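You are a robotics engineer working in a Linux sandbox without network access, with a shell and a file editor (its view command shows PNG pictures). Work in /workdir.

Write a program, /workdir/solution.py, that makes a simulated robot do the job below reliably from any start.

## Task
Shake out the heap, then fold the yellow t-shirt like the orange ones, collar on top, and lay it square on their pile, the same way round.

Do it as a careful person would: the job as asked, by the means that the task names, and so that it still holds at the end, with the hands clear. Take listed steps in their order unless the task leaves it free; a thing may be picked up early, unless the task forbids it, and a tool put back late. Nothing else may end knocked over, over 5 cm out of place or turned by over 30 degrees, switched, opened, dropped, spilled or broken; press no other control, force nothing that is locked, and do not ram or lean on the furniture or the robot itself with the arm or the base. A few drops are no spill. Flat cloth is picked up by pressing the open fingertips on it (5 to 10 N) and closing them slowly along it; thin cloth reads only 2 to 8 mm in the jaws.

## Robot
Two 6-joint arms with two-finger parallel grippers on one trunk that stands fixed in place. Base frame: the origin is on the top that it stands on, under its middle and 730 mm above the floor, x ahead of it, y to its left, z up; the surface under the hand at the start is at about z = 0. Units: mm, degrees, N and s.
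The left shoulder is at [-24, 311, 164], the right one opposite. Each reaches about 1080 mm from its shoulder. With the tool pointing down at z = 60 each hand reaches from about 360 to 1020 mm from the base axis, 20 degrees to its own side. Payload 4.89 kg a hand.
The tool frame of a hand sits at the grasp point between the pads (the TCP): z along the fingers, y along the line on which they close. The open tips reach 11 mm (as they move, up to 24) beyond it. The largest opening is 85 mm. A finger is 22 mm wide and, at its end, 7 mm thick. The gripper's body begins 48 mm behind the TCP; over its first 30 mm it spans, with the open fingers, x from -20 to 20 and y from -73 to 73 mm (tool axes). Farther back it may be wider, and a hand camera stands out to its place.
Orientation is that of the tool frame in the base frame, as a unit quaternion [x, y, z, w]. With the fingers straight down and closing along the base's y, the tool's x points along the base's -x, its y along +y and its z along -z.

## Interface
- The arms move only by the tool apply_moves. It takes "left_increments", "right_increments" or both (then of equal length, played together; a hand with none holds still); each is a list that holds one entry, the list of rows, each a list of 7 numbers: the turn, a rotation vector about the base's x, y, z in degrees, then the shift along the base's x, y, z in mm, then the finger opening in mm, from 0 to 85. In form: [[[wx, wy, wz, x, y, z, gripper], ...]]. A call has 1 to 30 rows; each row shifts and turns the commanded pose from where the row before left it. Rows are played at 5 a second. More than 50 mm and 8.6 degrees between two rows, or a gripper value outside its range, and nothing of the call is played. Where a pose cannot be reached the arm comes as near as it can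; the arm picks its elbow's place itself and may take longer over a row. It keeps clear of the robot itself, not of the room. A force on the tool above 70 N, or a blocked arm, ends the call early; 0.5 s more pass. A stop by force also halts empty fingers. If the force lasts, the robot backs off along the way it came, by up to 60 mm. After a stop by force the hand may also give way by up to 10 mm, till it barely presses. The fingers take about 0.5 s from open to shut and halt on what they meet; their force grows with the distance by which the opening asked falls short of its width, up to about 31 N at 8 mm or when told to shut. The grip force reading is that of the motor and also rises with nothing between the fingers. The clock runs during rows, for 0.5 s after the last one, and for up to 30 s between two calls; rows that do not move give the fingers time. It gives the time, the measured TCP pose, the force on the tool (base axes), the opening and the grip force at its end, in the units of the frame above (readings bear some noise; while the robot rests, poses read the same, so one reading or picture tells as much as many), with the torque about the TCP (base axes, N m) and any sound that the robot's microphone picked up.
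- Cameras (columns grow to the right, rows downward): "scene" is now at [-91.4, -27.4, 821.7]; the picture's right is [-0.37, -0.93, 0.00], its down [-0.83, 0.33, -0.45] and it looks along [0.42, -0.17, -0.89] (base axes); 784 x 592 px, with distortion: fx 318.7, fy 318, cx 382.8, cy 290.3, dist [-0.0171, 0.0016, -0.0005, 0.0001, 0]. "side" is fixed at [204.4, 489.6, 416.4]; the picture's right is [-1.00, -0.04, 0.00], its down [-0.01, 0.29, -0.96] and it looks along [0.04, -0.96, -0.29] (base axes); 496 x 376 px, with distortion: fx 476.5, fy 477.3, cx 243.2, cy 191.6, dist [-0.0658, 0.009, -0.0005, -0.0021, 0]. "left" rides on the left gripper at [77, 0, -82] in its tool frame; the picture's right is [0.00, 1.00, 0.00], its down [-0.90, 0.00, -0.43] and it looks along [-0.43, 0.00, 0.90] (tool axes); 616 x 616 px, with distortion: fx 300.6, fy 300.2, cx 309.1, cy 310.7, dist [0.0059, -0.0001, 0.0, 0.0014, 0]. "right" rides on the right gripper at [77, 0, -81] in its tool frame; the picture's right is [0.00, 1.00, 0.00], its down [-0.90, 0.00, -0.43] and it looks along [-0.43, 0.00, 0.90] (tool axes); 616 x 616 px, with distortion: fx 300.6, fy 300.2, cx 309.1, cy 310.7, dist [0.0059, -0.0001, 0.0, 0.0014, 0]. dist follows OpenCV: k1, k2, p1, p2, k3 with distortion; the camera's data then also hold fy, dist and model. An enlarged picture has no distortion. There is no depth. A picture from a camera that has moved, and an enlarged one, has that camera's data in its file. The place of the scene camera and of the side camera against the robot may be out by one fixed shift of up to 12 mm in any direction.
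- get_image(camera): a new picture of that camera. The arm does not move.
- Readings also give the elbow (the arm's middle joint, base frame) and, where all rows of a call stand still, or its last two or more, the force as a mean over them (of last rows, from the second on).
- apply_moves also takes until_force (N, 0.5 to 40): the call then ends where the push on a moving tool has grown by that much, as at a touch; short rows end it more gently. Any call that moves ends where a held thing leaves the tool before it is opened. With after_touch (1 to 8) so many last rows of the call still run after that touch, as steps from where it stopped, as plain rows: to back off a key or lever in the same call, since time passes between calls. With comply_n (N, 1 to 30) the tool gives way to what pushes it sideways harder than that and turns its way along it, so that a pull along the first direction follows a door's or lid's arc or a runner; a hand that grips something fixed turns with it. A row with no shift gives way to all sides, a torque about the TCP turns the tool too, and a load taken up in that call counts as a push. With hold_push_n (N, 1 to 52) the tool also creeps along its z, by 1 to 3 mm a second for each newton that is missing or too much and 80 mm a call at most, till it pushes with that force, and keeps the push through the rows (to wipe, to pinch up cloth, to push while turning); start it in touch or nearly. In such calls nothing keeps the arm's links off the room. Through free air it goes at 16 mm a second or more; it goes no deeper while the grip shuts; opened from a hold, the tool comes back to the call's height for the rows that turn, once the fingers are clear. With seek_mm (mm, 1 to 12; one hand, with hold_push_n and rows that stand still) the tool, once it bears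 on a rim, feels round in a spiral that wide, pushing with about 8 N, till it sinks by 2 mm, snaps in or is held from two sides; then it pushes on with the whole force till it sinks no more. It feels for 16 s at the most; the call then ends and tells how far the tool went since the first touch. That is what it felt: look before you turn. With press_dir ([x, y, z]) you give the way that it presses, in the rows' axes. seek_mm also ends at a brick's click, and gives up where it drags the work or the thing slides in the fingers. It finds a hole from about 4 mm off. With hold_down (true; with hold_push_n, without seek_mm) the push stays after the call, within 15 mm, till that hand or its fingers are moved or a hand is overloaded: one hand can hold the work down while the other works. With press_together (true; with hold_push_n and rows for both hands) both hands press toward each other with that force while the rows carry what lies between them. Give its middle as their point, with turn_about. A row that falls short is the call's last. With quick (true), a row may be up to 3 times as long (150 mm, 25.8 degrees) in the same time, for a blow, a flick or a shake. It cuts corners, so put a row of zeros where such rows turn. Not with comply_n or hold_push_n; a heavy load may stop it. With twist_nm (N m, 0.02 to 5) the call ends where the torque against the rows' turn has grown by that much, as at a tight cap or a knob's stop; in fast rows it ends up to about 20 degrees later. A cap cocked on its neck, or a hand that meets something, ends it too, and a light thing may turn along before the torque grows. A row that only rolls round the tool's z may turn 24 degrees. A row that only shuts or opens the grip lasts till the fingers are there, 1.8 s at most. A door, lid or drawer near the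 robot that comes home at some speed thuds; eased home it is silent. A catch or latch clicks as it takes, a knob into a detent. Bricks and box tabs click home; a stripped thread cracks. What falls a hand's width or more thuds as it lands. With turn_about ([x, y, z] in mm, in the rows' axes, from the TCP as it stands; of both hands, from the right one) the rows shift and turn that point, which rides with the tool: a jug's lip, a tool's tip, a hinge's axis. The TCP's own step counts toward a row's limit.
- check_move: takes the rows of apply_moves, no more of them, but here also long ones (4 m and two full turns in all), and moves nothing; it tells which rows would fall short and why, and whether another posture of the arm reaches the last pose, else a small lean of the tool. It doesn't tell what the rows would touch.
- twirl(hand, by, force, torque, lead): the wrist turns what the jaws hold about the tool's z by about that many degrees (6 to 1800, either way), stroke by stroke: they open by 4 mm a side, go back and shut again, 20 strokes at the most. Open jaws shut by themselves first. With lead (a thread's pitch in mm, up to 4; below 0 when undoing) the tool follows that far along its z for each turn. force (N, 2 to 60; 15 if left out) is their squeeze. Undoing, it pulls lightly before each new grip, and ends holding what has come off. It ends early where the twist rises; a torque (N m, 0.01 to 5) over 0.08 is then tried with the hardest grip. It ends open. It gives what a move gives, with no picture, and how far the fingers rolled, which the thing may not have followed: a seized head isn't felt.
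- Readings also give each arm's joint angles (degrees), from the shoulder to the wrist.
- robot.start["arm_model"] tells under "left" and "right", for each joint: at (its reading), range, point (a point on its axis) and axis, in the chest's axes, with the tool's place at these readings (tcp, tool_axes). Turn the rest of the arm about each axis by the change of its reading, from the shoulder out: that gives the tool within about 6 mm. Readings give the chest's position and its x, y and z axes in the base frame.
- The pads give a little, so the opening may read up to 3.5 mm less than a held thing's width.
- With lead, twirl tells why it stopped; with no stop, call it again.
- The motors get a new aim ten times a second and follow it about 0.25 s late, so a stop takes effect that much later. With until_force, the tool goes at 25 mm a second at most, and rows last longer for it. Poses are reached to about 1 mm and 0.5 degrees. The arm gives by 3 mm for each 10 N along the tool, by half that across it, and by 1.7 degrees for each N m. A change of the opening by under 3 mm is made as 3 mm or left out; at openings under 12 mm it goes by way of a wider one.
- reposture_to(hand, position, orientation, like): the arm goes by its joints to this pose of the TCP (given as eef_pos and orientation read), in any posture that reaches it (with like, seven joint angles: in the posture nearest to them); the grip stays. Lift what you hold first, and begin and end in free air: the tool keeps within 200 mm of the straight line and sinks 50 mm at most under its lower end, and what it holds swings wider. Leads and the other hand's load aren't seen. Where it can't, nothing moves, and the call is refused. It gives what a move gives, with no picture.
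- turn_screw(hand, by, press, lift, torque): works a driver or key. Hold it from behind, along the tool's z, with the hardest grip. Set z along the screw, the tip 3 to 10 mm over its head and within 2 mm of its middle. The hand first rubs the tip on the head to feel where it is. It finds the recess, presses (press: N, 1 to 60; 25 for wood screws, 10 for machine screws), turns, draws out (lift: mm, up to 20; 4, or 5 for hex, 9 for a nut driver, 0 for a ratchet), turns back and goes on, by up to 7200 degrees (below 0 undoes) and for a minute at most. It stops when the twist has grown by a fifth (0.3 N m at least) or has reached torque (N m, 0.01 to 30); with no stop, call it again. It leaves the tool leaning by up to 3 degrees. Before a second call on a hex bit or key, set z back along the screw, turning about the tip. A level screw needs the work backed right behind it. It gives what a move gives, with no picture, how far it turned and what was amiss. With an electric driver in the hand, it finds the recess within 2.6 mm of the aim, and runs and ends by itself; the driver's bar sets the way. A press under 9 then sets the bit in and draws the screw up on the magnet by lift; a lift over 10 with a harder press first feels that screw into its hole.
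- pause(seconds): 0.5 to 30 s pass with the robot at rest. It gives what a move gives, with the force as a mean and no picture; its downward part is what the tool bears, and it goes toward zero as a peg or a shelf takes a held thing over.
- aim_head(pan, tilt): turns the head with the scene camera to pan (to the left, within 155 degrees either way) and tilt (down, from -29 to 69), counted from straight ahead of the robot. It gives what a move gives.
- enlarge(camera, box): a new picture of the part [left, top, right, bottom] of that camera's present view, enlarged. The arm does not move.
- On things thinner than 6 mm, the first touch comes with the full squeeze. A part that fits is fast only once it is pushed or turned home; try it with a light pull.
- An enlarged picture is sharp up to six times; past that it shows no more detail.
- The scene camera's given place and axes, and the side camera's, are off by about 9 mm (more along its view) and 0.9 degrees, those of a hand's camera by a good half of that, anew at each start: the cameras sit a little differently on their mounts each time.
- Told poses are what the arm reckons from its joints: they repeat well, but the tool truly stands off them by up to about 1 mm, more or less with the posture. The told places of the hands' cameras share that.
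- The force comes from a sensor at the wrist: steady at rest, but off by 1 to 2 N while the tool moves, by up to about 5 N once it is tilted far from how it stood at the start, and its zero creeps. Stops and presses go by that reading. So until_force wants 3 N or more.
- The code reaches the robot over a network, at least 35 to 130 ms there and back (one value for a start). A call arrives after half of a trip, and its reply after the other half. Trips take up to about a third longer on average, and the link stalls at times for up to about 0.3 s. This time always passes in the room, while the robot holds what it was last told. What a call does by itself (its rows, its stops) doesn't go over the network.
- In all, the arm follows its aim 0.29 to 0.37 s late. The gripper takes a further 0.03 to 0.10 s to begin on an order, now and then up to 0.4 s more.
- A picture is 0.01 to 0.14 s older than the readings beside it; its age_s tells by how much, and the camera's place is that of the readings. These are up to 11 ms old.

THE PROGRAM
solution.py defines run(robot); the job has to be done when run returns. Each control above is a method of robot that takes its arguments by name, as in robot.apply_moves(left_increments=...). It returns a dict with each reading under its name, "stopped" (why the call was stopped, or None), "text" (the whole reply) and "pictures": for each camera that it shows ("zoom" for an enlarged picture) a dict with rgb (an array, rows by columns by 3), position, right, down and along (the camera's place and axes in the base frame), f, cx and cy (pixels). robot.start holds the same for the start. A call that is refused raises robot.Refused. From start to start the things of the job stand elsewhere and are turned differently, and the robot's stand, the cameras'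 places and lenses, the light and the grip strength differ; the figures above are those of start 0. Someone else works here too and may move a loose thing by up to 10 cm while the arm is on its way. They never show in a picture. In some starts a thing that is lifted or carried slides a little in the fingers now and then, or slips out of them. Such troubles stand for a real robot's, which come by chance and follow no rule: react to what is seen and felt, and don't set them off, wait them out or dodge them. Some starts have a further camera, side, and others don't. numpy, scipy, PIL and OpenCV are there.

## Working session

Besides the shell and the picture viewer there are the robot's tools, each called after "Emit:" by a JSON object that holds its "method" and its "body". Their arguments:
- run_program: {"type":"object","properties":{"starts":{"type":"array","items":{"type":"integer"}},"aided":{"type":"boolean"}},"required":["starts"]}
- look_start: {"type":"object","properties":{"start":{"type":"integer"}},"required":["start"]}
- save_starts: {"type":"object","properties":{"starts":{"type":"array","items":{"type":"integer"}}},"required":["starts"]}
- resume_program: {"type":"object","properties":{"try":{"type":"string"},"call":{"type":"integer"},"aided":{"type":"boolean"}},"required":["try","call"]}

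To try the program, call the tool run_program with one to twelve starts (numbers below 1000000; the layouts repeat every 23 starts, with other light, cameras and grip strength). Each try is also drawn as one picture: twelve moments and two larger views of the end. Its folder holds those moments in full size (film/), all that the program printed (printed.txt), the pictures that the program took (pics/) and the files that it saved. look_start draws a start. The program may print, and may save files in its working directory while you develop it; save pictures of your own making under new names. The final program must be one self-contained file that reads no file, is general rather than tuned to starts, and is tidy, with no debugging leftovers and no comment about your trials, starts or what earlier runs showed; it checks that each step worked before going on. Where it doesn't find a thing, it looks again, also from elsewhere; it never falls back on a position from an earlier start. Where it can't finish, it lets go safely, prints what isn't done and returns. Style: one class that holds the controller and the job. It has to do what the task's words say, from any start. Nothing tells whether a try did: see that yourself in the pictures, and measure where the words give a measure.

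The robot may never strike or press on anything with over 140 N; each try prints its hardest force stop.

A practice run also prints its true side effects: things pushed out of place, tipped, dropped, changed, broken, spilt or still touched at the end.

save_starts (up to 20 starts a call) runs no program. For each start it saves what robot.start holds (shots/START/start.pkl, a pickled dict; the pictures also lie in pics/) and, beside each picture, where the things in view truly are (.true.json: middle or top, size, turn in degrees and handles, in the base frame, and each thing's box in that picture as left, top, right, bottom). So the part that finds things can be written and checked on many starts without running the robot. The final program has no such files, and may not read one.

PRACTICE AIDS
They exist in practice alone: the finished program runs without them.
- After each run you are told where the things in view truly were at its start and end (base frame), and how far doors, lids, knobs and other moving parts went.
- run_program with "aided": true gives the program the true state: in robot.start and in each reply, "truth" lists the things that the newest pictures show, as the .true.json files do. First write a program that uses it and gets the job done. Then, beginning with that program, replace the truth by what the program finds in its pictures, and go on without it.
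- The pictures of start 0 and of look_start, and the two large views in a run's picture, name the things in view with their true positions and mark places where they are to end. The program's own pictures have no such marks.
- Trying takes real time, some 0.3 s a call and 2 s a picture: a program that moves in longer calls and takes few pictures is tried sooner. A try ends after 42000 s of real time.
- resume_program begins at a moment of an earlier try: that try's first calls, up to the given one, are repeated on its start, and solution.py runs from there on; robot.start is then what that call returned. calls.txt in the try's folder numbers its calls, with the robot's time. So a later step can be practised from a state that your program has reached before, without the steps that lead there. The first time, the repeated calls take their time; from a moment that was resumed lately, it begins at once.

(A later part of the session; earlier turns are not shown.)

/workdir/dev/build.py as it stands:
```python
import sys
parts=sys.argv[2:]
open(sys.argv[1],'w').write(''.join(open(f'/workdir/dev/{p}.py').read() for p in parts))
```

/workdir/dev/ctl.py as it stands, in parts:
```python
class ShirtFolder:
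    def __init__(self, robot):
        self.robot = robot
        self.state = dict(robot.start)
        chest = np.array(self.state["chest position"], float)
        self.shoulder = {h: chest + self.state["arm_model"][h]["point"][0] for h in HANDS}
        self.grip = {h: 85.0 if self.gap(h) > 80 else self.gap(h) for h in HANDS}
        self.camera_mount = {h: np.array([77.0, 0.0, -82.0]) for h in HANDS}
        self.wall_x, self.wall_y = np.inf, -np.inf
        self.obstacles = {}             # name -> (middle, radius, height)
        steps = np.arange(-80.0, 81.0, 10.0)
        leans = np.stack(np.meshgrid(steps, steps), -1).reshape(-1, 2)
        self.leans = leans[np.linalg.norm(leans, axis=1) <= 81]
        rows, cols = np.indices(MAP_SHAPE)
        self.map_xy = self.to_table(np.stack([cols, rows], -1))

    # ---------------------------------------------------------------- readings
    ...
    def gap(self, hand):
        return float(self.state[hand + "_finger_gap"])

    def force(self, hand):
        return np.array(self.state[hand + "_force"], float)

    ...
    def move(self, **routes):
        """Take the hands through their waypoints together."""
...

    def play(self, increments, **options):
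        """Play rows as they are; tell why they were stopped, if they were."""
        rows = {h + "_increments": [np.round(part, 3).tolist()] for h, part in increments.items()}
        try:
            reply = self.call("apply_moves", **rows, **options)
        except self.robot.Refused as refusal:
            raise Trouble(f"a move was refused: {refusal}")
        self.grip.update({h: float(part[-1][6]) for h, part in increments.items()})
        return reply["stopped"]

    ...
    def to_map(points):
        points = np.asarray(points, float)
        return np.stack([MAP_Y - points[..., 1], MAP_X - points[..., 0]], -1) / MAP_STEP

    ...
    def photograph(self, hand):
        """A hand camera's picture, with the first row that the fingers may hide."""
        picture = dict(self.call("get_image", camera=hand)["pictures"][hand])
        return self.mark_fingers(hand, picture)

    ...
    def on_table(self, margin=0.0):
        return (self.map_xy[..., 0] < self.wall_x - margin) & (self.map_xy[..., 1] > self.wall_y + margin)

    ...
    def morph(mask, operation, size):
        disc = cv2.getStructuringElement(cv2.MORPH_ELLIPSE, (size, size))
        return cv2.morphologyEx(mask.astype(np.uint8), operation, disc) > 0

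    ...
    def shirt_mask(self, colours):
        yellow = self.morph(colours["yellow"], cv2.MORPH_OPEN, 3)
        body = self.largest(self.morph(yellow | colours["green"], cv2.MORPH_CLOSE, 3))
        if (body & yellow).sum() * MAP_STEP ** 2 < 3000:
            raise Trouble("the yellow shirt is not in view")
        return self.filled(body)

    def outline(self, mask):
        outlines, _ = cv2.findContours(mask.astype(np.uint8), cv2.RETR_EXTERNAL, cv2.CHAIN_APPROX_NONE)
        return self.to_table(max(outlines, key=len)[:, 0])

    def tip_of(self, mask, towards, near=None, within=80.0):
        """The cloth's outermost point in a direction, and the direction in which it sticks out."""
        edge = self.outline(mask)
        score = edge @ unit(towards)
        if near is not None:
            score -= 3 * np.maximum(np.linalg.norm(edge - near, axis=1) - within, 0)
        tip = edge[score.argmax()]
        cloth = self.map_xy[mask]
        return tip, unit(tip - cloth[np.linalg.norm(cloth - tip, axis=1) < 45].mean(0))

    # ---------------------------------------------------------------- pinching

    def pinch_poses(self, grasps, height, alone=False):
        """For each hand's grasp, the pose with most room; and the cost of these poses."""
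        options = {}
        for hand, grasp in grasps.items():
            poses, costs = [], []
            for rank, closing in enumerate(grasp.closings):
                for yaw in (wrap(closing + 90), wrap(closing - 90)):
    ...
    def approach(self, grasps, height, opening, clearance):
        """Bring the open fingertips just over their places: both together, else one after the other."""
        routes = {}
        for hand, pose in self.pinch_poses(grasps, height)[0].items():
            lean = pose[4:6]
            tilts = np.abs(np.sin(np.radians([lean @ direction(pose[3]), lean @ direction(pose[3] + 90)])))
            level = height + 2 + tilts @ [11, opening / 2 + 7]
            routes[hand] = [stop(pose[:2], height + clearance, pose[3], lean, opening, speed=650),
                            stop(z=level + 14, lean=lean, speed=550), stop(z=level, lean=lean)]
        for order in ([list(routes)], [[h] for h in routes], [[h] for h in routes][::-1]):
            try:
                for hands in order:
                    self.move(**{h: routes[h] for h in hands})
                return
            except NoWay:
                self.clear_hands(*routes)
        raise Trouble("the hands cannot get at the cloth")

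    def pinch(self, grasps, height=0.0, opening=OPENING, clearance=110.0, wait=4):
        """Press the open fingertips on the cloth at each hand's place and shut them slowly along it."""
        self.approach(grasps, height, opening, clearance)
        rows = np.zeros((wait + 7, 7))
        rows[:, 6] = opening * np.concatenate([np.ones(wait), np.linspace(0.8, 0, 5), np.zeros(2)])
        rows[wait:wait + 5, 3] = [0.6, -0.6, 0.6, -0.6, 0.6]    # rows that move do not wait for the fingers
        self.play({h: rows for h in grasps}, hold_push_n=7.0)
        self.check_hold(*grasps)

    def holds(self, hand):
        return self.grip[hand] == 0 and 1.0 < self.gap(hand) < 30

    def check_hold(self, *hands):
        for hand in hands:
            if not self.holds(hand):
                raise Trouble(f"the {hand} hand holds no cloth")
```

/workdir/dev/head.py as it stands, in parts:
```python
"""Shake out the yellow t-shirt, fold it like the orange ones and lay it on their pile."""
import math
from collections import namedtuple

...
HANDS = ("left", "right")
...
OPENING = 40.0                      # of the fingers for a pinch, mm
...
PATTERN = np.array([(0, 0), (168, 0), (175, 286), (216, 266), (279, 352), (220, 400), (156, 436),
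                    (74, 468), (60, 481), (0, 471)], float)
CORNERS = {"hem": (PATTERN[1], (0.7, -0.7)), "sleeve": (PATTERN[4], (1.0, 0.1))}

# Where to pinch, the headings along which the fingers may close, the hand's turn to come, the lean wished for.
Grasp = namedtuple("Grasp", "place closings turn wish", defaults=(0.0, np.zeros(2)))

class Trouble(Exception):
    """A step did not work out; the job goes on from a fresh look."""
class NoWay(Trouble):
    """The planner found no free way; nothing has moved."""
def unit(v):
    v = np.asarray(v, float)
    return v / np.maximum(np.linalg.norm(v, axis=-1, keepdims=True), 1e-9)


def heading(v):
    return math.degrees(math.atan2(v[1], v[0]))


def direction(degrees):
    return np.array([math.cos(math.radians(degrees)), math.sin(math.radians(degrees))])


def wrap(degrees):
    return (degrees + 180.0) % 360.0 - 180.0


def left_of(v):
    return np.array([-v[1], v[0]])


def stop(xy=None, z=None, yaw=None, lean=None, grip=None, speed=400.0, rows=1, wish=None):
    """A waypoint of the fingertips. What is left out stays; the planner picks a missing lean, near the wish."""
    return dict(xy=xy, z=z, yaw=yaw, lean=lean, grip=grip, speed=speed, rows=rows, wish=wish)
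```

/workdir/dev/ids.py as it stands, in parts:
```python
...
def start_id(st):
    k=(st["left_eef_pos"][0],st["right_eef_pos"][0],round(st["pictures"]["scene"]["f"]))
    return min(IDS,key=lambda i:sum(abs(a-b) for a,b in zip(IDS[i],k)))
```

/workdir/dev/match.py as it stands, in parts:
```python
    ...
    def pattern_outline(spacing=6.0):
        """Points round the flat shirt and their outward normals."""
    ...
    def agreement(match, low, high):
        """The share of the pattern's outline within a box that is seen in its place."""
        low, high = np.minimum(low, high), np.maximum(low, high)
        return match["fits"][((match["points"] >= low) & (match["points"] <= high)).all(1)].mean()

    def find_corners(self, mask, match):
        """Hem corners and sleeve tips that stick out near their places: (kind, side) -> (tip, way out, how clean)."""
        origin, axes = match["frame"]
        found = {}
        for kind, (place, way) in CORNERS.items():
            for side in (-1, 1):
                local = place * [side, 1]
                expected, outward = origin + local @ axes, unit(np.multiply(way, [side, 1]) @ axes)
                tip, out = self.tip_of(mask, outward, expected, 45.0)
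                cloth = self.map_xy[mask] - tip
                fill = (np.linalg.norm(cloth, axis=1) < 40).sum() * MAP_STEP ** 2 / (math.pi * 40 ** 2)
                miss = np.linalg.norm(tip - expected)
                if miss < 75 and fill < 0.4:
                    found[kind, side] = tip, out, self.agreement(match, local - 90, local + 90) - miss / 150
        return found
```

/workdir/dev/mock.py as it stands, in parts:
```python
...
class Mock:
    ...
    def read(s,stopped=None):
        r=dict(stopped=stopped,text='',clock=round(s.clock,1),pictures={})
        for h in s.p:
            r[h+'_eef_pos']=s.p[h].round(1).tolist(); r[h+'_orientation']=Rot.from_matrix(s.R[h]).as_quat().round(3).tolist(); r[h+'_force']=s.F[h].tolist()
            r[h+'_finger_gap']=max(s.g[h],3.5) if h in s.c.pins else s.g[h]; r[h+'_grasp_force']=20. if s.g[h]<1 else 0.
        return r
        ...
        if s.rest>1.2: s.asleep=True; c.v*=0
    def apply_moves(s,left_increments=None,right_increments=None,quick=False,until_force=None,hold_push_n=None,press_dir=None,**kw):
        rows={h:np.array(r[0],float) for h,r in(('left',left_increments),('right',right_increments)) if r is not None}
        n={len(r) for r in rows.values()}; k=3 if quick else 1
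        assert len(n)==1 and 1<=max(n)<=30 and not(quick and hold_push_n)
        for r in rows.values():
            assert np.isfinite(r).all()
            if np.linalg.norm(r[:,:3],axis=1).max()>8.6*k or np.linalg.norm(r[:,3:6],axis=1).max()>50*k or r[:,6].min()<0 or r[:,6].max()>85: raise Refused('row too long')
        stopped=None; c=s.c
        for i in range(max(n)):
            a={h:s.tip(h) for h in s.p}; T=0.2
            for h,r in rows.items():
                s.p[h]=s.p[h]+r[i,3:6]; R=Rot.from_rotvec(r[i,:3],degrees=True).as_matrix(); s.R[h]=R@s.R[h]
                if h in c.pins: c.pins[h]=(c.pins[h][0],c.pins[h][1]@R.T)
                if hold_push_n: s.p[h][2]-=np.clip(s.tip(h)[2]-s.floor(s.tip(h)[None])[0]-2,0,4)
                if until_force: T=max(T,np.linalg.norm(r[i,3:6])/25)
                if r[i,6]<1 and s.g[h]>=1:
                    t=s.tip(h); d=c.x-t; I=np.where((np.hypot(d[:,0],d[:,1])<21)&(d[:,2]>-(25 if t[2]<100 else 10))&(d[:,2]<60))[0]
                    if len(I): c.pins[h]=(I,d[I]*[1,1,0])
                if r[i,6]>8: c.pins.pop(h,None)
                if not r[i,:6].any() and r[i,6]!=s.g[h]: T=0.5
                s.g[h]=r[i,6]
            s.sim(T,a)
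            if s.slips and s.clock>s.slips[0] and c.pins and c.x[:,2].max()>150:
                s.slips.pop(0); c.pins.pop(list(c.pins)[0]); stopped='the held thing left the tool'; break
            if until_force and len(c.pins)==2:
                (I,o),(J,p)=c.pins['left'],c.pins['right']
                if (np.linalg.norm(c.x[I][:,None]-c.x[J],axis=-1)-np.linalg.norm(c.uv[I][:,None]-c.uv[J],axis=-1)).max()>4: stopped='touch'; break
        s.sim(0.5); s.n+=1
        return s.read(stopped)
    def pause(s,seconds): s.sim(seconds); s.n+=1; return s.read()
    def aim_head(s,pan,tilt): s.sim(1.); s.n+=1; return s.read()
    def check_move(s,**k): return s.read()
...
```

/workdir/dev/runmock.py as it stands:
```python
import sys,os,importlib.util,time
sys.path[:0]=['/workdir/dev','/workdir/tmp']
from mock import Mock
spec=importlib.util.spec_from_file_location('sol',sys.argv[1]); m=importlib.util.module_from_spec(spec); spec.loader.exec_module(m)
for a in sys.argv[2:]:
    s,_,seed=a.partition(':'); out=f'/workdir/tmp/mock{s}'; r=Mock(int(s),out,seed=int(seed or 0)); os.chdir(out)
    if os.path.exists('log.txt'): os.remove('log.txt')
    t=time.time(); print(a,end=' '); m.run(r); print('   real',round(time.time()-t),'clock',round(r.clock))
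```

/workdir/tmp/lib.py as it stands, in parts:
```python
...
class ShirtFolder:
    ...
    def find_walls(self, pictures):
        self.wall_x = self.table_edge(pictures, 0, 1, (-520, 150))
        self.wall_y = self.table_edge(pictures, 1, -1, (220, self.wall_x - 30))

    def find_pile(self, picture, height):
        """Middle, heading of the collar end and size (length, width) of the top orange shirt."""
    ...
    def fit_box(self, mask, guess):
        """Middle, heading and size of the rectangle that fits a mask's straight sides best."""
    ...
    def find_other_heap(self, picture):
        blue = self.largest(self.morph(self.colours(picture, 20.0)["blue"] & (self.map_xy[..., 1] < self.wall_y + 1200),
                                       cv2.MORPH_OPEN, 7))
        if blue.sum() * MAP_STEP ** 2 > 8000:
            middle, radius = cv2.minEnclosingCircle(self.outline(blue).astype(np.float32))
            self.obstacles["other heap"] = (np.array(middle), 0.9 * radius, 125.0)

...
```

```bash
cd /workdir; python3 - <<'E'
p='dev/match.py'; s=open(p).read()
s=s[:s.index('    def find_corners(')]+'''    def find_tips(self, mask):
        """Points of the outline that stick out: (place, way out, the share of a disc round it that is cloth)."""
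        disc = cv2.getStructuringElement(cv2.MORPH_ELLIPSE, (31, 31)).astype(np.float32)
        edge, cloth = self.outline(mask), self.map_xy[mask]
        cols, rows = np.rint(self.to_map(edge)).astype(int).T
        fills = cv2.filter2D(mask.astype(np.float32), -1, disc / disc.sum())[rows, cols]
        fills = ndimage.gaussian_filter1d(fills, 1.5, mode="wrap")
        peaks = (fills < 0.39) & (fills == ndimage.minimum_filter1d(fills, 31, mode="wrap"))
        return [(tip, unit(tip - cloth[np.linalg.norm(cloth - tip, axis=1) < 45].mean(0)), fill)
                for tip, fill in zip(edge[peaks], fills[peaks])]

    def find_corners(self, mask, match):
        """Hem corners and sleeve tips that stick out near their places: (kind, side) -> (tip, way out, how sure)."""
        origin, axes = match["frame"]
        tips, found = self.find_tips(mask), {}
        for kind, (place, way) in CORNERS.items():
            for side in (-1, 1):
                local = place * [side, 1]
                expected, outward = origin + local @ axes, unit(np.multiply(way, [side, 1]) @ axes)
                for tip, out, _ in tips:
                    miss = np.linalg.norm(tip - expected)
                    was_held = any(np.linalg.norm(tip - spot) < 60 for spot in self.let_go_at)
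                    sure = max(self.agreement(match, local - 90, local + 90), 0.9 * was_held) - miss / 200
                    sure -= 0.3 * (1 - out @ outward)
                    if miss < 130 and sure > found.get((kind, side), (0, 0, 0.15))[2]:
                        found[kind, side] = tip, out, sure
        return found
'''
open(p,'w').write(s)

p='dev/ctl.py'; s=open(p).read()
s=s.replace('''        self.obstacles = {}             # name -> (middle, radius, height)
''','''        self.obstacles = {}             # name -> (middle, radius, height)
        self.pile = None                # middle, heading of the collar end, length and width
        self.folds = 0                  # how many folds the shirt should have by now
        self.let_go_at = []             # where two corners were last laid down
        self.lay_shift = np.zeros(2)    # learnt correction of the first fold at the left and the right hand
        self.chance = np.random.default_rng(0)
''')
a=s.index('        for order in ([list(routes)]'); b=s.index('    def pinch(self')
s=s[:a]+'''        self.travel(routes)

'''+s[b:]
s=s.replace('''    def play(self, increments''','''    def travel(self, routes):
        """Take empty hands through their waypoints: together, else one after the other."""
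        for hands in (list(routes), list(routes)[:1], list(routes)[1:]):
            try:
                if hands:
                    self.move(**{h: routes[h] for h in hands})
                    break
            except NoWay:
                continue
        else:
            raise NoWay("no free way for the arms")
        if len(hands) < len(routes):
            self.move(**{h: route for h, route in routes.items() if h not in hands})

    def play(self, increments''')
a=s.index('    def tip_of('); b=s.index('    # ---------------------------------------------------------------- pinching')
s=s[:a]+s[b:]
open(p,'w').write(s)

p='dev/head.py'; s=open(p).read()
s=s.replace('''
# Where to pinch''','''LENGTH = PATTERN[:, 1].max()
INSET = 18.0                        # a pinch lies this far inside a corner
SIDE_HOLD = {"left": np.array([244.0, 348.0]), "right": np.array([143.0, 25.0])}  # cloth at the fingertips

# How far the job is from its goal with these corners in the left and the right hand.
DETOURS = {("sleeve", "hem"): 0.0, ("sleeve", "sleeve"): 1.0, ("hem", "hem"): 1.5, ("hem", "sleeve"): 2.5}
TIME_LIMIT = 600.0

# Where to pinch''')
open(p,'w').write(s)
E
cat > dev/job.py <<'E'

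    # ---------------------------------------------------------------- looking

    def withdrawal(self, hand):
        """Waypoints that open a hand and draw it back and up from where it is."""
        pose = self.pose(hand)
        if pose[2] > 200 and self.grip[hand] > 0:
            return [stop(lean=pose[4:6])] * 3
        back = pose[:3] - 35 * self.axes(pose)[:, 2]
        return [stop(lean=pose[4:6], grip=max(self.grip[hand], self.release_gap)), stop(back[:2], back[2] + 8, lean=pose[4:6]),
                stop(z=max(back[2] + 60, 140), speed=550)]

    def go_and_look(self):
        """Let go, and take the right hand over the work place and the left one over the pile."""
        views = {"left": stop((self.wall_x - 345, self.wall_y + 840), 430, 0, grip=85, speed=650, wish=(-5, 0)),
                 "right": stop((self.wall_x - 250, self.wall_y + 420), 450, 0, grip=85, speed=650, wish=(0, 0))}
        busy = any(self.pose(h)[2] < 200 or self.grip[h] == 0 for h in HANDS)
        try:
            self.move(**{h: self.withdrawal(h) * busy + [views[h]] for h in HANDS})
        except NoWay:
            self.travel({h: self.withdrawal(h) for h in HANDS})
            self.travel({h: [views[h]] for h in HANDS})

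    def search(self, hand, finder):
        """What a finder makes of a hand's picture; if nothing, it looks again from other places."""
        start = self.pose(hand)
        inward = 1 if hand == "right" else -1
        for shift in (None, (-50, 70 * inward, 60), (-70, -70 * inward, 60), (30, 0, 80)):
            try:
                if shift:
                    self.move(**{hand: [stop(start[:2] + shift[:2], start[2] + shift[2], wish=(shift[0] / 5, 0))]})
                return finder(self.photograph(hand))
            except Trouble as trouble:
                reason = trouble
        raise reason

    def find_shirt(self, picture):
        colours = self.colours(picture, (4.0, 5.0, 8.0, 14.0)[self.folds])
        mask = self.shirt_mask(colours)
        unseen = ~colours["known"] & self.on_table(4)
        if (self.morph(mask, cv2.MORPH_DILATE, 5) & unseen).sum() > 60:
            raise Trouble("the yellow shirt is not in full view")
        return mask, (colours["green"] | colours["white"]) & self.morph(mask, cv2.MORPH_ERODE, 7)

    def locate_pile(self):
        def finder(picture):
            self.find_other_heap(picture)
            return self.find_pile(picture, 38.0)

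        self.pile = self.search("left", finder)
        self.obstacles["pile"] = (self.pile[0], 145.0, PILE_TOP)

    # ---------------------------------------------------------------- shaking out

    def carry(self, path):
        """Both hands along (left place, right place, turn so far, options of the waypoint)."""
        routes = {}
        for index, hand in enumerate(HANDS):
            yaw = self.pose(hand)[3]
            routes[hand] = [stop(point[index][:2], point[index][2],
                                 np.clip(yaw + point[2], min(yaw, -125), max(yaw, 125)), **point[3]) for point in path]
        self.move(**routes)
        self.check_hold(*HANDS)

    def hand_line(self):
        """Middle, heading and length of the line from the right hand to the left one."""
        left, right = self.pose("left")[:2], self.pose("right")[:2]
        return (left + right) / 2, heading(left - right), np.linalg.norm(left - right)

    def line_point(self, middle, line, span, z, **options):
        """A waypoint for both hands, level and along a heading."""
        half = span / 2 * direction(line)
        return [*(middle + half), z], [*(middle - half), z], wrap(line - self.hand_line()[1]), options

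    def lift_path(self, middle, line, z, slack):
        """Waypoints that lift both hands and swing their line round to a heading."""
        start, first, span = self.hand_line()
        turn = wrap(line - first)
        steps = np.linspace(0, 1, 2 + int(abs(turn) / 30))
        return [self.line_point(start + part * (middle - start), first + part * turn, span - slack,
                                100 + math.sqrt(part) * (z - 100), speed=500) for part in steps]

    def choose_tip(self, mask, match):
        """The grasp for the right hand alone: a corner that lies free, best a sleeve."""
        middle = self.map_xy[mask].mean(0)
        options = [(tip, out, 3 * fill - np.linalg.norm(tip - middle) / 400) for tip, out, fill in self.find_tips(mask)]
        if match and match["score"] > 400:
            options += [(tip, out, -sure - 0.2 * (kind == "sleeve"))
                        for (kind, _), (tip, out, sure) in self.find_corners(mask, match).items()]
        grasps = [(cost + 0.6 * any(np.linalg.norm(tip - spot) < 60 for spot in self.let_go_at), self.corner_grasp(tip, out))
                  for tip, out, cost in options] + [(3.0, Grasp(middle, (0, 90)))]
        return min(grasps, key=lambda option: option[0] + 0.1 * self.chance.random()
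                   + self.pinch_poses({"right": option[1]}, 0.0, alone=True)[1] / 3000)[1]

    @staticmethod
    def corner_grasp(tip, out, turn=0.0):
        return Grasp(tip - INSET * out, (heading(out) + 90, heading(out)), turn)

    def shake_and_string_out(self):
        """Shake the shirt in the right hand and lay it in a line; return its far tip, way out and length."""
        lane, end = self.wall_x - 135, self.wall_y + 120
        route = [stop(z=170), stop((lane - 70, end + 350), 590, speed=550)]
        route += [stop(z=z, speed=700) for z in (590, 480, 480, 590, 590, 480, 480, 590)]
        route += [stop((lane - 10, end + 540), 585, speed=450), stop(rows=2), stop((lane, end + 440), 470),
                  stop((lane, end + 70), 70, speed=450), stop((lane, end), 30, speed=350)]
        aside = stop((self.wall_x - 330, self.wall_y + 1030), 430, 0, speed=600)
        watch = stop((self.wall_x - 230, end + 480), 400, 0, grip=85, speed=600)
        self.move(right=route, left=[aside] * (len(route) - 2) + [watch])
        self.check_hold("right")
        mask = self.shirt_mask(self.colours(self.photograph("left"), 6.0))
        here = self.pose("right")[:2]
        tips = self.find_tips(mask)
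        if not tips:
            raise Trouble("no corner of the shirt sticks out")
        tip, out, _ = max(tips, key=lambda found: np.linalg.norm(found[0] - here))
        return tip, out, np.linalg.norm(tip - here)

    def take_by_ends(self, mask, match):
        """Get the two hands on corners that lie far apart."""
        grasp = self.choose_tip(mask, match)
        self.let_go_at = []
        for _ in range(3):
            self.pinch({"right": grasp}, clearance=150.0)
            tip, out, length = self.shake_and_string_out()
            grasp = self.corner_grasp(tip, out)
            if length > 400:
                self.pinch({"left": grasp})
                return
            self.move(right=self.withdrawal("right"), left=[stop((self.wall_x - 330, self.wall_y + 1030), 430)])
        raise Trouble("the shirt stays tangled")

    def choose_pair(self, mask, match):
        """The kinds and grasps of two neighbouring corners for both hands, if there are any."""
        corners = self.find_corners(mask, match) if match and match["score"] > 400 else {}
        best, least = None, 4.5
        for left, right in itertools.permutations(corners, 2):
            (left_tip, left_out, left_sure), (right_tip, right_out, right_sure) = corners[left], corners[right]
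            turn = wrap(85 - heading(left_tip - right_tip))
            diagonal = left[0] != right[0] and left[1] != right[1]
            if diagonal or abs(turn) > 125 or np.linalg.norm(left_tip - right_tip) < 200:
                continue
            grasps = {"left": self.corner_grasp(left_tip, left_out, turn),
                      "right": self.corner_grasp(right_tip, right_out, turn)}
            cost = (DETOURS[left[0], right[0]] + 2 - left_sure - right_sure + self.pinch_poses(grasps, 0.0)[1] / 3000
                    + self.mishaps.get((left[0], right[0]), 0))
            if cost < least:
                best, least = ((left[0], right[0]), grasps), cost
        return best

    def hang(self, height, shake):
        """Lift the shirt with both hands, pull it taut between them and shake it; return their span."""
        middle = np.array([self.wall_x - 250, self.wall_y + 420])
        self.carry(self.lift_path(middle, 90.0, height, 15.0))
        rows = np.zeros((20, 7))
        for _ in range(2):
            rows[:, 4] = min(5.0, (600 - self.hand_line()[2]) / 40)
            if self.play({"left": rows, "right": -rows}, until_force=3.5) or self.hand_line()[2] > 590:
                break
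        self.check_hold(*HANDS)
        span = self.hand_line()[2] - 12
        jerks = (0, -90, -90, 0, 0) * shake
        return span, [self.line_point(middle, 90.0, span, height + dz, speed=700) for dz in jerks]

    def lay_flat(self, span, path, height):
        """Draw the hanging shirt out over the table, away from the robot."""
        y, near, far = self.wall_y + 410, max(self.wall_x - 440, 180), self.wall_x - 80
        self.carry(path + [self.line_point(np.array([x, y]), 90.0, span, z, speed=speed, rows=rows) for x, z, speed, rows in (
            (near, height, 350, 1), (near, height - 20, 350, 2), (far - 60, 80, 400, 1), (far, 22, 300, 1))])
        self.let_go_at = [self.pose(h)[:2] for h in HANDS]

    # ---------------------------------------------------------------- folding

    def half_width(self):
        """From the shirt's middle line to where its sides are folded."""
        return float(np.clip(self.pile[2][1] / 2 + 4, 98, 112))

    def hem_place(self, centre):
        """The hem's y that puts the shirt, with its middle line at this x, as far left as the things allow."""
        points = self.pattern_outline()[0]
        points = points[points[:, 0] < self.half_width()] + [centre, 0]
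        middle, angle, _ = self.pile
        for y in np.arange(self.wall_y + 330, self.wall_y + 110, -10):
            local = np.abs((points + [0, y] - middle) @ np.stack([direction(angle), direction(angle + 90)], 1))
            other = self.obstacles.get("other heap", ([np.inf, 0], 0))
            if not (local < [155, 135]).all(1).any() and np.linalg.norm(points + [0, y] - other[0], axis=1).min() > other[1] + 70:
                break
        return y

    def lay_by_side(self, span, path):
        """Lay the shirt that hangs by one side with its collar to the left, and fold that side back over it."""
        half, crease = self.half_width(), self.wall_x - 65
        flaps = np.array([SIDE_HOLD[h][0] - half for h in HANDS])
        length = math.sqrt(span ** 2 - (flaps[0] - flaps[1]) ** 2)
        ys = self.hem_place(crease - half) + np.mean([SIDE_HOLD[h][1] for h in HANDS]) + np.array([0.5, -0.5]) * length
        flat = np.stack([crease + flaps, ys], 1)
        line = heading(flat[0] - flat[1])
        ahead, turn = direction(line - 90), wrap(line - self.hand_line()[1])
        start = np.maximum(flat.mean(0) - 540 * ahead, [165, -np.inf])
        path = path + [self.line_point(start, 86.0, span, 545, speed=300), self.line_point(start, 86.0, span, 530, rows=3),
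                       self.line_point(flat.mean(0) - 350 * ahead, line, span, 400, speed=350),
                       self.line_point(flat.mean(0) - 135 * ahead, line, span, 250, speed=300)]
        creases = crease + self.lay_shift
        for xs, zs in ((creases - 12, flaps + 12), (creases - flaps + 4, (14, 14))):
            path.append((*np.stack([xs, ys, zs], 1), turn, dict(speed=260)))
        self.folds, self.let_go_at = 1, []
        self.carry(path)

    def shake_out(self, mask, match):
        """One step from any state toward the shirt lying smooth with its far side folded in."""
        pair = self.choose_pair(mask, match)
        smooth = pair is not None and match["score"] > 520 and self.folds > 0
        self.folds, kinds = 0, None
        if pair is None:
            self.take_by_ends(mask, match)
        else:
            kinds, grasps = pair
            self.mishaps[kinds] = self.mishaps.get(kinds, 0) + 0.6
            self.pinch(grasps)
        height = 420.0 if kinds in (None, ("sleeve", "sleeve")) else 545.0
        span, path = self.hang(height, 0 if smooth else 1)
        if kinds == ("sleeve", "hem") and 285 < span < 385:
            self.lay_by_side(span, path)
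            self.mishaps.clear()
        else:
            self.lay_flat(span, path, height)

    def far_edge(self, mask, match):
        """The folded far side: its distance from the middle line at the hem, its slope, and how crooked it is."""
        origin, axes = match["frame"]
        local = (self.outline(mask) - origin) @ axes.T
        u, v = local[(local[:, 0] > 40) & (local[:, 1] > 30) & (local[:, 1] < 420)].T
        if len(v) < 100:
            return 0.0, 0.0, np.inf
        slope, offset = np.polyfit(v, u, 1)
        return offset, slope, np.abs(u - offset - slope * v).max()

    def lies_side_folded(self, mask, motif, match):
        """Whether the shirt lies smooth on its front, with only its far side folded in, and folded well."""
        if not match or match["score"] < 420 or match["frame"][1][1, 1] < 0.9:
            return False
        offset, slope, crooked = self.far_edge(mask, match)
        corners = self.find_corners(mask, match)
        free = min(corners.get((kind, -1), (0, 0, 0))[2] for kind in CORNERS)
        collar = self.agreement(match, (-150, 430), (70, 500))
        errors = offset + slope * np.array([SIDE_HOLD[h][1] for h in HANDS]) - self.half_width() + 4
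        self.note("side fold", offset, slope * 100, crooked, errors, free, collar, int(motif.sum()))
        return motif.sum() < 25 and crooked < 14 and free > 0.4 and collar > 0.4 and np.abs(errors).max() < self.side_tolerance

    def fold_over(self, grasps, point, forward, heights, opening=OPENING, slack=20.0):
        """Pinch with both hands and turn the cloth over the line through a point."""
        self.pinch(grasps, heights[0], opening)
        places = np.array([grasps[h].place for h in HANDS])
        reach = (point - places) @ forward
        top = np.column_stack([places + np.outer(reach - slack / 2, forward), 0.9 * reach + 8])
        end = np.column_stack([places + np.outer(2 * reach - slack, forward), [heights[1]] * 2])
        self.folds += 1
        self.carry([(*top, 0.0, dict(speed=280)), (*end, 0.0, dict(speed=260, wish=-55 * forward))])

    def fold_near_side(self, mask, match):
        origin, axes = match["frame"]
        offset, slope, _ = self.far_edge(mask, match)
        along = unit(np.array([slope, 1.0]) @ axes)
        forward = -left_of(along)
        corners, grasps = self.find_corners(mask, match), {}
        for hand, kind in zip(HANDS, ("sleeve", "hem")):
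            tip, out, _ = corners[kind, -1]
            grasps[hand] = Grasp(tip - INSET * out, (heading(along), heading(out)))
        self.fold_over(grasps, origin + offset * axes[0] - (2 * self.half_width() - 4) * forward, forward, (0.0, 20.0))

    def folded_box(self, mask, length):
        """Middle, heading and size of the folded shirt, if it is a rectangle as wide as the pile and about so long."""
        middle, angle, size = self.fit_box(mask, 90.0)
        local = np.abs((self.outline(mask) - middle) @ np.stack([direction(angle), direction(angle + 90)], 1))
        jutting = (local - size / 2).max(0)
        self.note("box", middle, angle, size, jutting)
        if (np.abs(size - [length, 2 * self.half_width() - 4]) < self.box_tolerance).all() and (jutting < self.box_tolerance).all():
            return middle, angle, size
        return None

    def end_grasps(self, box, end, inset, closings, turn=0.0, wish=np.zeros(2)):
        """Grasps at the two corners of one end of the folded shirt; the left hand takes the far one."""
        middle, angle, (length, width) = box
        place = middle + end * (length / 2 - inset) * direction(angle)
        return {hand: Grasp(place + side * (width / 2 - 28) * direction(angle - 90), closings, turn, wish)
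                for hand, side in zip(HANDS, (1, -1))}

    def fold_in_half(self, box):
        middle, angle, _ = box
        grasps = self.end_grasps(box, -1, self.half_inset, (angle + 90,))
        self.fold_over(grasps, middle - 3 * direction(angle), direction(angle), (4.0, 30.0), self.half_opening)

    # ---------------------------------------------------------------- stacking

    def stack(self, box):
        """Lift the folded shirt by its open end, turn it and lay it on the pile, collar up."""
        self.locate_pile()
        middle, angle, _ = self.pile
        along, length, inset = direction(box[1]), box[2][0], self.stack_inset
        turn = wrap(angle + 180 - box[1])
        grasps = self.end_grasps(box, 1, inset, (box[1] + self.stack_closing,), turn, -self.stack_tilt * along)
        self.pinch(grasps, 12.0, self.stack_opening, wait=7)
        ahead, span, depth = direction(angle), self.hand_line()[2], length - inset
        end = middle + (length / 2 - inset - 8) * ahead
        start = end - (depth + 20) * ahead
        top = PILE_TOP + depth + 25
        above = self.hand_line()[0] - 90 * along
        path = self.lift_path(above + [-60, 30], angle + 90, top, 0.0)
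        path += [self.line_point(start, angle + 90, span, top, speed=300), self.line_point(start, angle + 90, span, top - 10, rows=3),
                 self.line_point(end - 40 * ahead, angle + 90, span, PILE_TOP + 70, speed=220, wish=-35 * ahead),
                 self.line_point(end, angle + 90, span, PILE_TOP + 24, speed=150, wish=-self.final_tilt * ahead)]
        self.carry(path)

    # ---------------------------------------------------------------- the job

    def set_down(self):
        """Bring whatever the hands still hold down to the table."""
        held = [h for h in HANDS if self.holds(h) and self.pose(h)[2] > 120]
        if len(held) == 2:
            self.lay_flat(self.hand_line()[2], [], min(self.pose("left")[2], 420))
        elif held:
            hand, other = held[0], HANDS[held[0] == "left"]
            self.move(**{other: self.withdrawal(other) + [stop((self.wall_x - 300, self.wall_y + (1030, 150)[hand == "left"]), 430)]})
            self.move(**{hand: [stop((self.wall_x - 200, self.wall_y + 520)), stop((self.wall_x - 160, self.wall_y + 360), 40)]})

    def next_step(self):
        """Look at the shirt and do what it needs next; tell whether the job is done."""
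        self.go_and_look()
        if self.pile is None:
            self.locate_pile()
        mask, motif = self.search("right", self.find_shirt)
        box = self.folded_box(mask, LENGTH / 2) if self.folds == 3 else None
        if box:
            self.stack(box)
            return True
        box = self.folded_box(mask, LENGTH - 10) if self.folds >= 2 else None
        if box:
            self.folds = 2
            self.fold_in_half(box)
            return False
        match = self.match_pattern(mask)
        if self.folds >= 1 and self.lies_side_folded(mask, motif, match):
            self.folds = 1
            self.fold_near_side(mask, match)
        else:
            self.shake_out(mask, match)
        return False

    def job(self):
        self.find_walls([self.state["pictures"][h] for h in HANDS])
        while self.state["clock"] < self.time_limit:
            try:
                if self.next_step():
                    break
            except Trouble as trouble:
                self.note("TROUBLE", str(trouble))
                try:
                    self.set_down()
                except Trouble as trouble:
                    self.note("TROUBLE in set_down", str(trouble))
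        self.go_and_look()
E
python3 - <<'E'
p='/workdir/dev/head.py'; s=open(p).read()
s=s.replace('import math\n','import itertools\nimport math\n').replace("TIME_LIMIT = 600.0","TIME_LIMIT = 600.0\nPILE_TOP = 47.0")
open(p,'w').write(s)
p='/workdir/dev/ctl.py'; s=open(p).read()
s=s.replace("        self.chance =","        self.mishaps = {}               # kinds of corners -> dislike from tries that led nowhere\n        self.chance =")
open(p,'w').write(s)
E
cat > dev/log.py <<'E'

import time, traceback
class Logged(ShirtFolder):
    release_gap=34.; side_tolerance=28.; box_tolerance=45.; half_inset=16.; half_opening=40.
    stack_inset=24.; stack_closing=90.; stack_tilt=30.; stack_opening=40.; final_tilt=55.; time_limit=190.
    def note(self,*a):
        with open('log.txt','a') as f: print(*[np.round(x,2).tolist() if isinstance(x,(np.ndarray,float,np.floating)) else x for x in a],file=f)
    n=0
    def call(self,name,**k):
        t=time.time(); r=super().call(name,**k); self.n+=1
        o={a:b for a,b in k.items() if 'increments' not in a and a!='quick'}
        rows=[len(b[0]) for a,b in k.items() if 'increments' in a][:1]
        text=[l for l in r.get('text','').split('\n') if l and not l.startswith(('left_','right_','clock','chest','head pan','truth'))]
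        self.note(f"#{self.n} t={r.get('clock')} real={time.time()-t:.0f} {name} {rows} {o}", 'STOP '+str(r['stopped']) if r.get('stopped') else '', ' | '.join(text)[:400] if name=='apply_moves' else '')
        if name=='apply_moves':
            for h in HANDS:
                if h+'_increments' in k: self.note('     ',h,self.pose(h).round().astype(int).tolist(),'F',self.force(h),'gap',self.gap(h))
        return r
    def check_gaps(self,hand,gaps,rows):
        if gaps.min()<5:
            i=gaps.argmin(); self.note('      tight',hand,round(float(gaps.min())),'row',int(i),'of',len(rows),rows[i].round())
        super().check_gaps(hand,gaps,rows)
    plans=[]
    def plan(self,routes):
        p=super().plan(routes); self.plans.append({h:(p[h][:,:6] if h in p else self.pose(h)[None]).round(1).tolist() for h in HANDS}); return p
    def match_pattern(self,mask):
        m=super().match_pattern(mask)
        if m: self.note('match',round(m['score']),m['frame'][0].round(),round(heading(m['frame'][1][1]),1),{k:(v[0].round().tolist(),round(float(v[2]),2)) for k,v in self.find_corners(mask,m).items()})
        return m
    def choose_pair(self,mask,match):
        p=super().choose_pair(mask,match); self.note('pair',p and p[0]); return p
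    def pinch(self,grasps,*a,**k):
        self.note('pinch',{h:g.place.round().tolist() for h,g in grasps.items()}); super().pinch(grasps,*a,**k)
    def hang(self,*a):
        r=super().hang(*a); self.note('span',r[0]); return r
for _n in ('take_by_ends','lay_flat','lay_by_side','fold_near_side','fold_in_half','stack','set_down'):
    def _w(self,*a,_n=_n): self.note('==',_n,self.state['clock']); return getattr(ShirtFolder,_n)(self,*a)
    setattr(Logged,_n,_w)
E
cat > dev/e4.py <<'E'

class Exp(Logged):
    def pic(self,c): return self.call('get_image',camera=c)['pictures'][c]
    def locate_pile(self):
        super().locate_pile(); self.note('pile',*self.pile)
    def shake_and_string_out(self):
        r=super().shake_and_string_out(); self.note('trailing',*r); return r
    def play(self,inc,**o):
        r=super().play(inc,**o)
        if 'until_force' in o: self.pic('scene')
        return r
    def withdrawal(self,hand):
        return super().withdrawal(hand)
    def go_and_look(self):
        if self.folds>=2 and self.holds('left') and self.holds('right'):
            for c in ('left','right','scene'): self.pic(c)
        super().go_and_look()

def run(robot):
    f=Exp(robot); sid=start_id(robot.start); f.note('START',sid)
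    for k,v in VARIANTS.get(sid,{}).items(): setattr(f,k,v)
    try:
        f.call('aim_head',pan=-20,tilt=55)
        f.job(); f.pic('left'); f.pic('right'); print('done',f.folds,f.state['clock'])
    except Exception as e:
        f.note(traceback.format_exc()); print('FAIL',f.state.get('clock'),repr(e)[:100])
    f.pic('scene')
    import json; json.dump(f.plans,open('plans.json','w')); f.plans.clear()
VARIANTS={}
E
python3 dev/build.py tmp/sol.py head ctl survey match job log ids e4 && python3 dev/runmock.py tmp/sol.py 0 && grep -v '^      [lr]' tmp/mock0/log.txt | cut -c1-220 | head -120
```

```text
0 FAIL 1.0 KeyError('left')
   real 0 clock 1
START 0
#1 t=1.0 real=0 aim_head [] {'pan': -20, 'tilt': 55}  
Traceback (most recent call last):
  File "/workdir/tmp/sol.py", line 1042, in run
    f.job(); f.pic('left'); f.pic('right'); print('done',f.folds,f.state['clock'])
    ~~~~~^^
  File "/workdir/tmp/sol.py", line 965, in job
    self.find_walls([self.state["pictures"][h] for h in HANDS])
                     ~~~~~~~~~~~~~~~~~~~~~~^^^
KeyError: 'left'

#2 t=1.1 real=0 get_image [] {'camera': 'scene'}  
```

```bash
cd /workdir; wc -l dev/{head,ctl,survey,match,job,log,e4}.py; sed -i 's/self.find_walls(\[self.state\["pictures"\]\[h\] for h in HANDS\])/self.find_walls([self.robot.start["pictures"][h] for h in HANDS])/' dev/job.py
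cat > dev/m.sh <<'E'
#!/bin/bash
# usage: m.sh EXP starts...
cd /workdir; e=$1; shift
python3 dev/build.py tmp/sol.py head ctl survey match job log ids $e && echo "$@" | tr ' ' '\n' | OMP_NUM_THREADS=1 OPENBLAS_NUM_THREADS=1 xargs -P2 -I{} python3 dev/runmock.py tmp/sol.py {}
E
chmod +x dev/m.sh; dev/m.sh e4 0; grep -v '^      [lr]' tmp/mock0/log.txt | grep -v get_image| cut -c1-220 | head -120
```

```text
   74 dev/head.py
  383 dev/ctl.py
   65 dev/survey.py
   94 dev/match.py
  360 dev/job.py
   38 dev/log.py
   29 dev/e4.py
 1043 total
0 done 0 194.5
   real 24 clock 195
START 0
#1 t=1.0 real=0 aim_head [] {'pan': -20, 'tilt': 55}  
#2 t=1.9 real=0 apply_moves [2] {}  
pile [248.16, 126.65] 2.12 [231.02, 207.01]
match 225 [125.0, 197.0] -87.0 {}
pair None
== take_by_ends 2.1
pinch {'right': [182.0, -121.0]}
#5 t=3.8 real=0 apply_moves [6] {}  
#6 t=6.5 real=0 apply_moves [11] {'hold_push_n': 7.0}  
      tight left -26 row 30 of 31 [416.0, -48.0, 400.0, 0.0, -10.0, -80.0, 85.0]
TROUBLE no free way for the left arm
== set_down 6.5
#7 t=8.5 real=0 apply_moves [6] {}  
match 1269 [111.0, 2.0] -37.7 {('sleeve', -1): ([556.0, 4.0], 0.92), ('sleeve', 1): ([222.0, -430.0], 0.93)}
pair ('sleeve', 'sleeve')
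pinch {'left': [543.0, -8.0], 'right': [231.0, -414.0]}
#9 t=10.3 real=0 apply_moves [6] {}  
#10 t=13.0 real=0 apply_moves [11] {'hold_push_n': 7.0}  
#11 t=14.7 real=0 apply_moves [6] {}  
#12 t=16.2 real=0 apply_moves [20] {'until_force': 3.5} STOP touch 
span 510.82
== lay_flat 16.3
#14 t=20.4 real=1 apply_moves [18] {}  
#15 t=22.6 real=0 apply_moves [7] {}  
match 822 [212.0, -235.0] -0.5 {('hem', -1): ([214.0, -72.0], 0.94), ('sleeve', -1): ([572.0, 44.0], 0.86), ('sleeve', 1): ([558.0, -514.0], 0.87)}
pair ('sleeve', 'hem')
pinch {'left': [568.0, 27.0], 'right': [227.0, -84.0]}
#17 t=24.4 real=0 apply_moves [6] {}  
#18 t=27.1 real=0 apply_moves [11] {'hold_push_n': 7.0}  
#19 t=29.2 real=0 apply_moves [8] {}  
#20 t=30.3 real=0 apply_moves [20] {'until_force': 3.5} STOP touch 
span 360.9
== lay_by_side 30.4
#22 t=36.9 real=1 apply_moves [30] {}  
#23 t=37.6 real=0 apply_moves [1] {}  
#24 t=39.8 real=0 apply_moves [7] {}  
match 880 [520.0, -501.0] 94.6 {('hem', -1): ([344.0, -484.0], 0.16), ('sleeve', -1): ([214.0, -174.0], 0.97)}
side fold 87.97 8.04 3.32 [12.43, -13.53] 0.16 1.0 0
pair ('sleeve', 'hem')
pinch {'left': [232.0, -174.0], 'right': [359.0, -474.0]}
#26 t=41.6 real=0 apply_moves [6] {}  
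#27 t=44.3 real=0 apply_moves [11] {'hold_push_n': 7.0}  
#28 t=46.0 real=0 apply_moves [6] {}  
#29 t=47.5 real=0 apply_moves [20] {'until_force': 3.5} STOP touch 
span 348.54
== lay_by_side 47.6
#31 t=53.3 real=1 apply_moves [26] {}  
#32 t=55.5 real=0 apply_moves [7] {}  
match 1110 [485.0, -508.0] 93.4 {('hem', -1): ([326.0, -516.0], 0.92), ('sleeve', -1): ([192.0, -174.0], 0.92)}
side fold 89.0 17.33 8.02 [45.79, -10.17] 0.92 0.97 1476
pair ('sleeve', 'hem')
pinch {'left': [210.0, -175.0], 'right': [337.0, -502.0]}
#34 t=57.3 real=0 apply_moves [6] {}  
#35 t=60.0 real=0 apply_moves [11] {'hold_push_n': 7.0}  
#36 t=61.7 real=0 apply_moves [6] {}  
#37 t=62.8 real=0 apply_moves [20] {'until_force': 3.5} STOP touch 
span 353.75
== lay_by_side 62.9
#39 t=68.6 real=1 apply_moves [26] {}  
#40 t=70.8 real=0 apply_moves [7] {}  
match 519 [495.0, -500.0] 89.0 {('sleeve', -1): ([224.0, -140.0], 0.96)}
side fold 117.13 -8.81 8.67 [-17.02, 11.43] 0 0.23 0
pair None
== take_by_ends 70.9
pinch {'right': [242.0, -143.0]}
#42 t=72.6 real=0 apply_moves [6] {}  
#43 t=75.3 real=0 apply_moves [11] {'hold_push_n': 7.0}  
      tight left -26 row 30 of 31 [416.0, -48.0, 400.0, 0.0, -10.0, -80.0, 85.0]
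TROUBLE no free way for the left arm
== set_down 75.3
#44 t=77.3 real=0 apply_moves [6] {}  
match 566 [484.0, -507.0] 87.5 {('sleeve', -1): ([222.0, -144.0], 0.99)}
pair None
== take_by_ends 77.4
pinch {'right': [240.0, -146.0]}
#46 t=79.1 real=0 apply_moves [6] {}  
#47 t=81.8 real=0 apply_moves [11] {'hold_push_n': 7.0}  
      tight left -26 row 30 of 31 [416.0, -48.0, 400.0, 0.0, -10.0, -80.0, 85.0]
TROUBLE no free way for the left arm
== set_down 81.8
#48 t=83.8 real=0 apply_moves [6] {}  
match 550 [486.0, -508.0] 87.4 {('sleeve', -1): ([226.0, -146.0], 0.96)}
pair None
== take_by_ends 83.9
pinch {'right': [244.0, -148.0]}
#50 t=85.6 real=0 apply_moves [6] {}  
#51 t=88.3 real=0 apply_moves [11] {'hold_push_n': 7.0}  
      tight left -26 row 30 of 31 [416.0, -48.0, 400.0, 0.0, -10.0, -80.0, 85.0]
TROUBLE no free way for the left arm
== set_down 88.3
#52 t=90.3 real=0 apply_moves [6] {}  
match 504 [496.0, -503.0] 88.7 {('sleeve', -1): ([222.0, -150.0], 0.94)}
pair None
== take_by_ends 90.4
pinch {'right': [240.0, -150.0]}
#54 t=92.1 real=0 apply_moves [6] {}  
#55 t=94.8 real=0 apply_moves [11] {'hold_push_n': 7.0}  
      tight left -26 row 30 of 31 [416.0, -48.0, 400.0, 0.0, -10.0, -80.0, 85.0]
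TROUBLE no free way for the left arm
== set_down 94.8
#56 t=96.8 real=0 apply_moves [6] {}  
match 541 [488.0, -508.0] 88.3 {('sleeve', -1): ([222.0, -150.0], 0.99)}
pair None
== take_by_ends 96.9
pinch {'right': [240.0, -152.0]}
#58 t=98.6 real=0 apply_moves [6] {}  
#59 t=101.3 real=0 apply_moves [11] {'hold_push_n': 7.0}  
      tight left -26 row 30 of 31 [416.0, -48.0, 400.0, 0.0, -10.0, -80.0, 85.0]
TROUBLE no free way for the left arm
== set_down 101.3
#60 t=103.3 real=0 apply_moves [6] {}  
match 532 [482.0, -512.0] 87.0 {('sleeve', -1): ([224.0, -152.0], 0.92)}
pair None
== take_by_ends 103.4
pinch {'right': [242.0, -153.0]}
#62 t=105.1 real=0 apply_moves [6] {}  
#63 t=107.8 real=0 apply_moves [11] {'hold_push_n': 7.0}  
      tight left -26 row 30 of 31 [416.0, -48.0, 400.0, 0.0, -10.0, -80.0, 85.0]
TROUBLE no free way for the left arm
```

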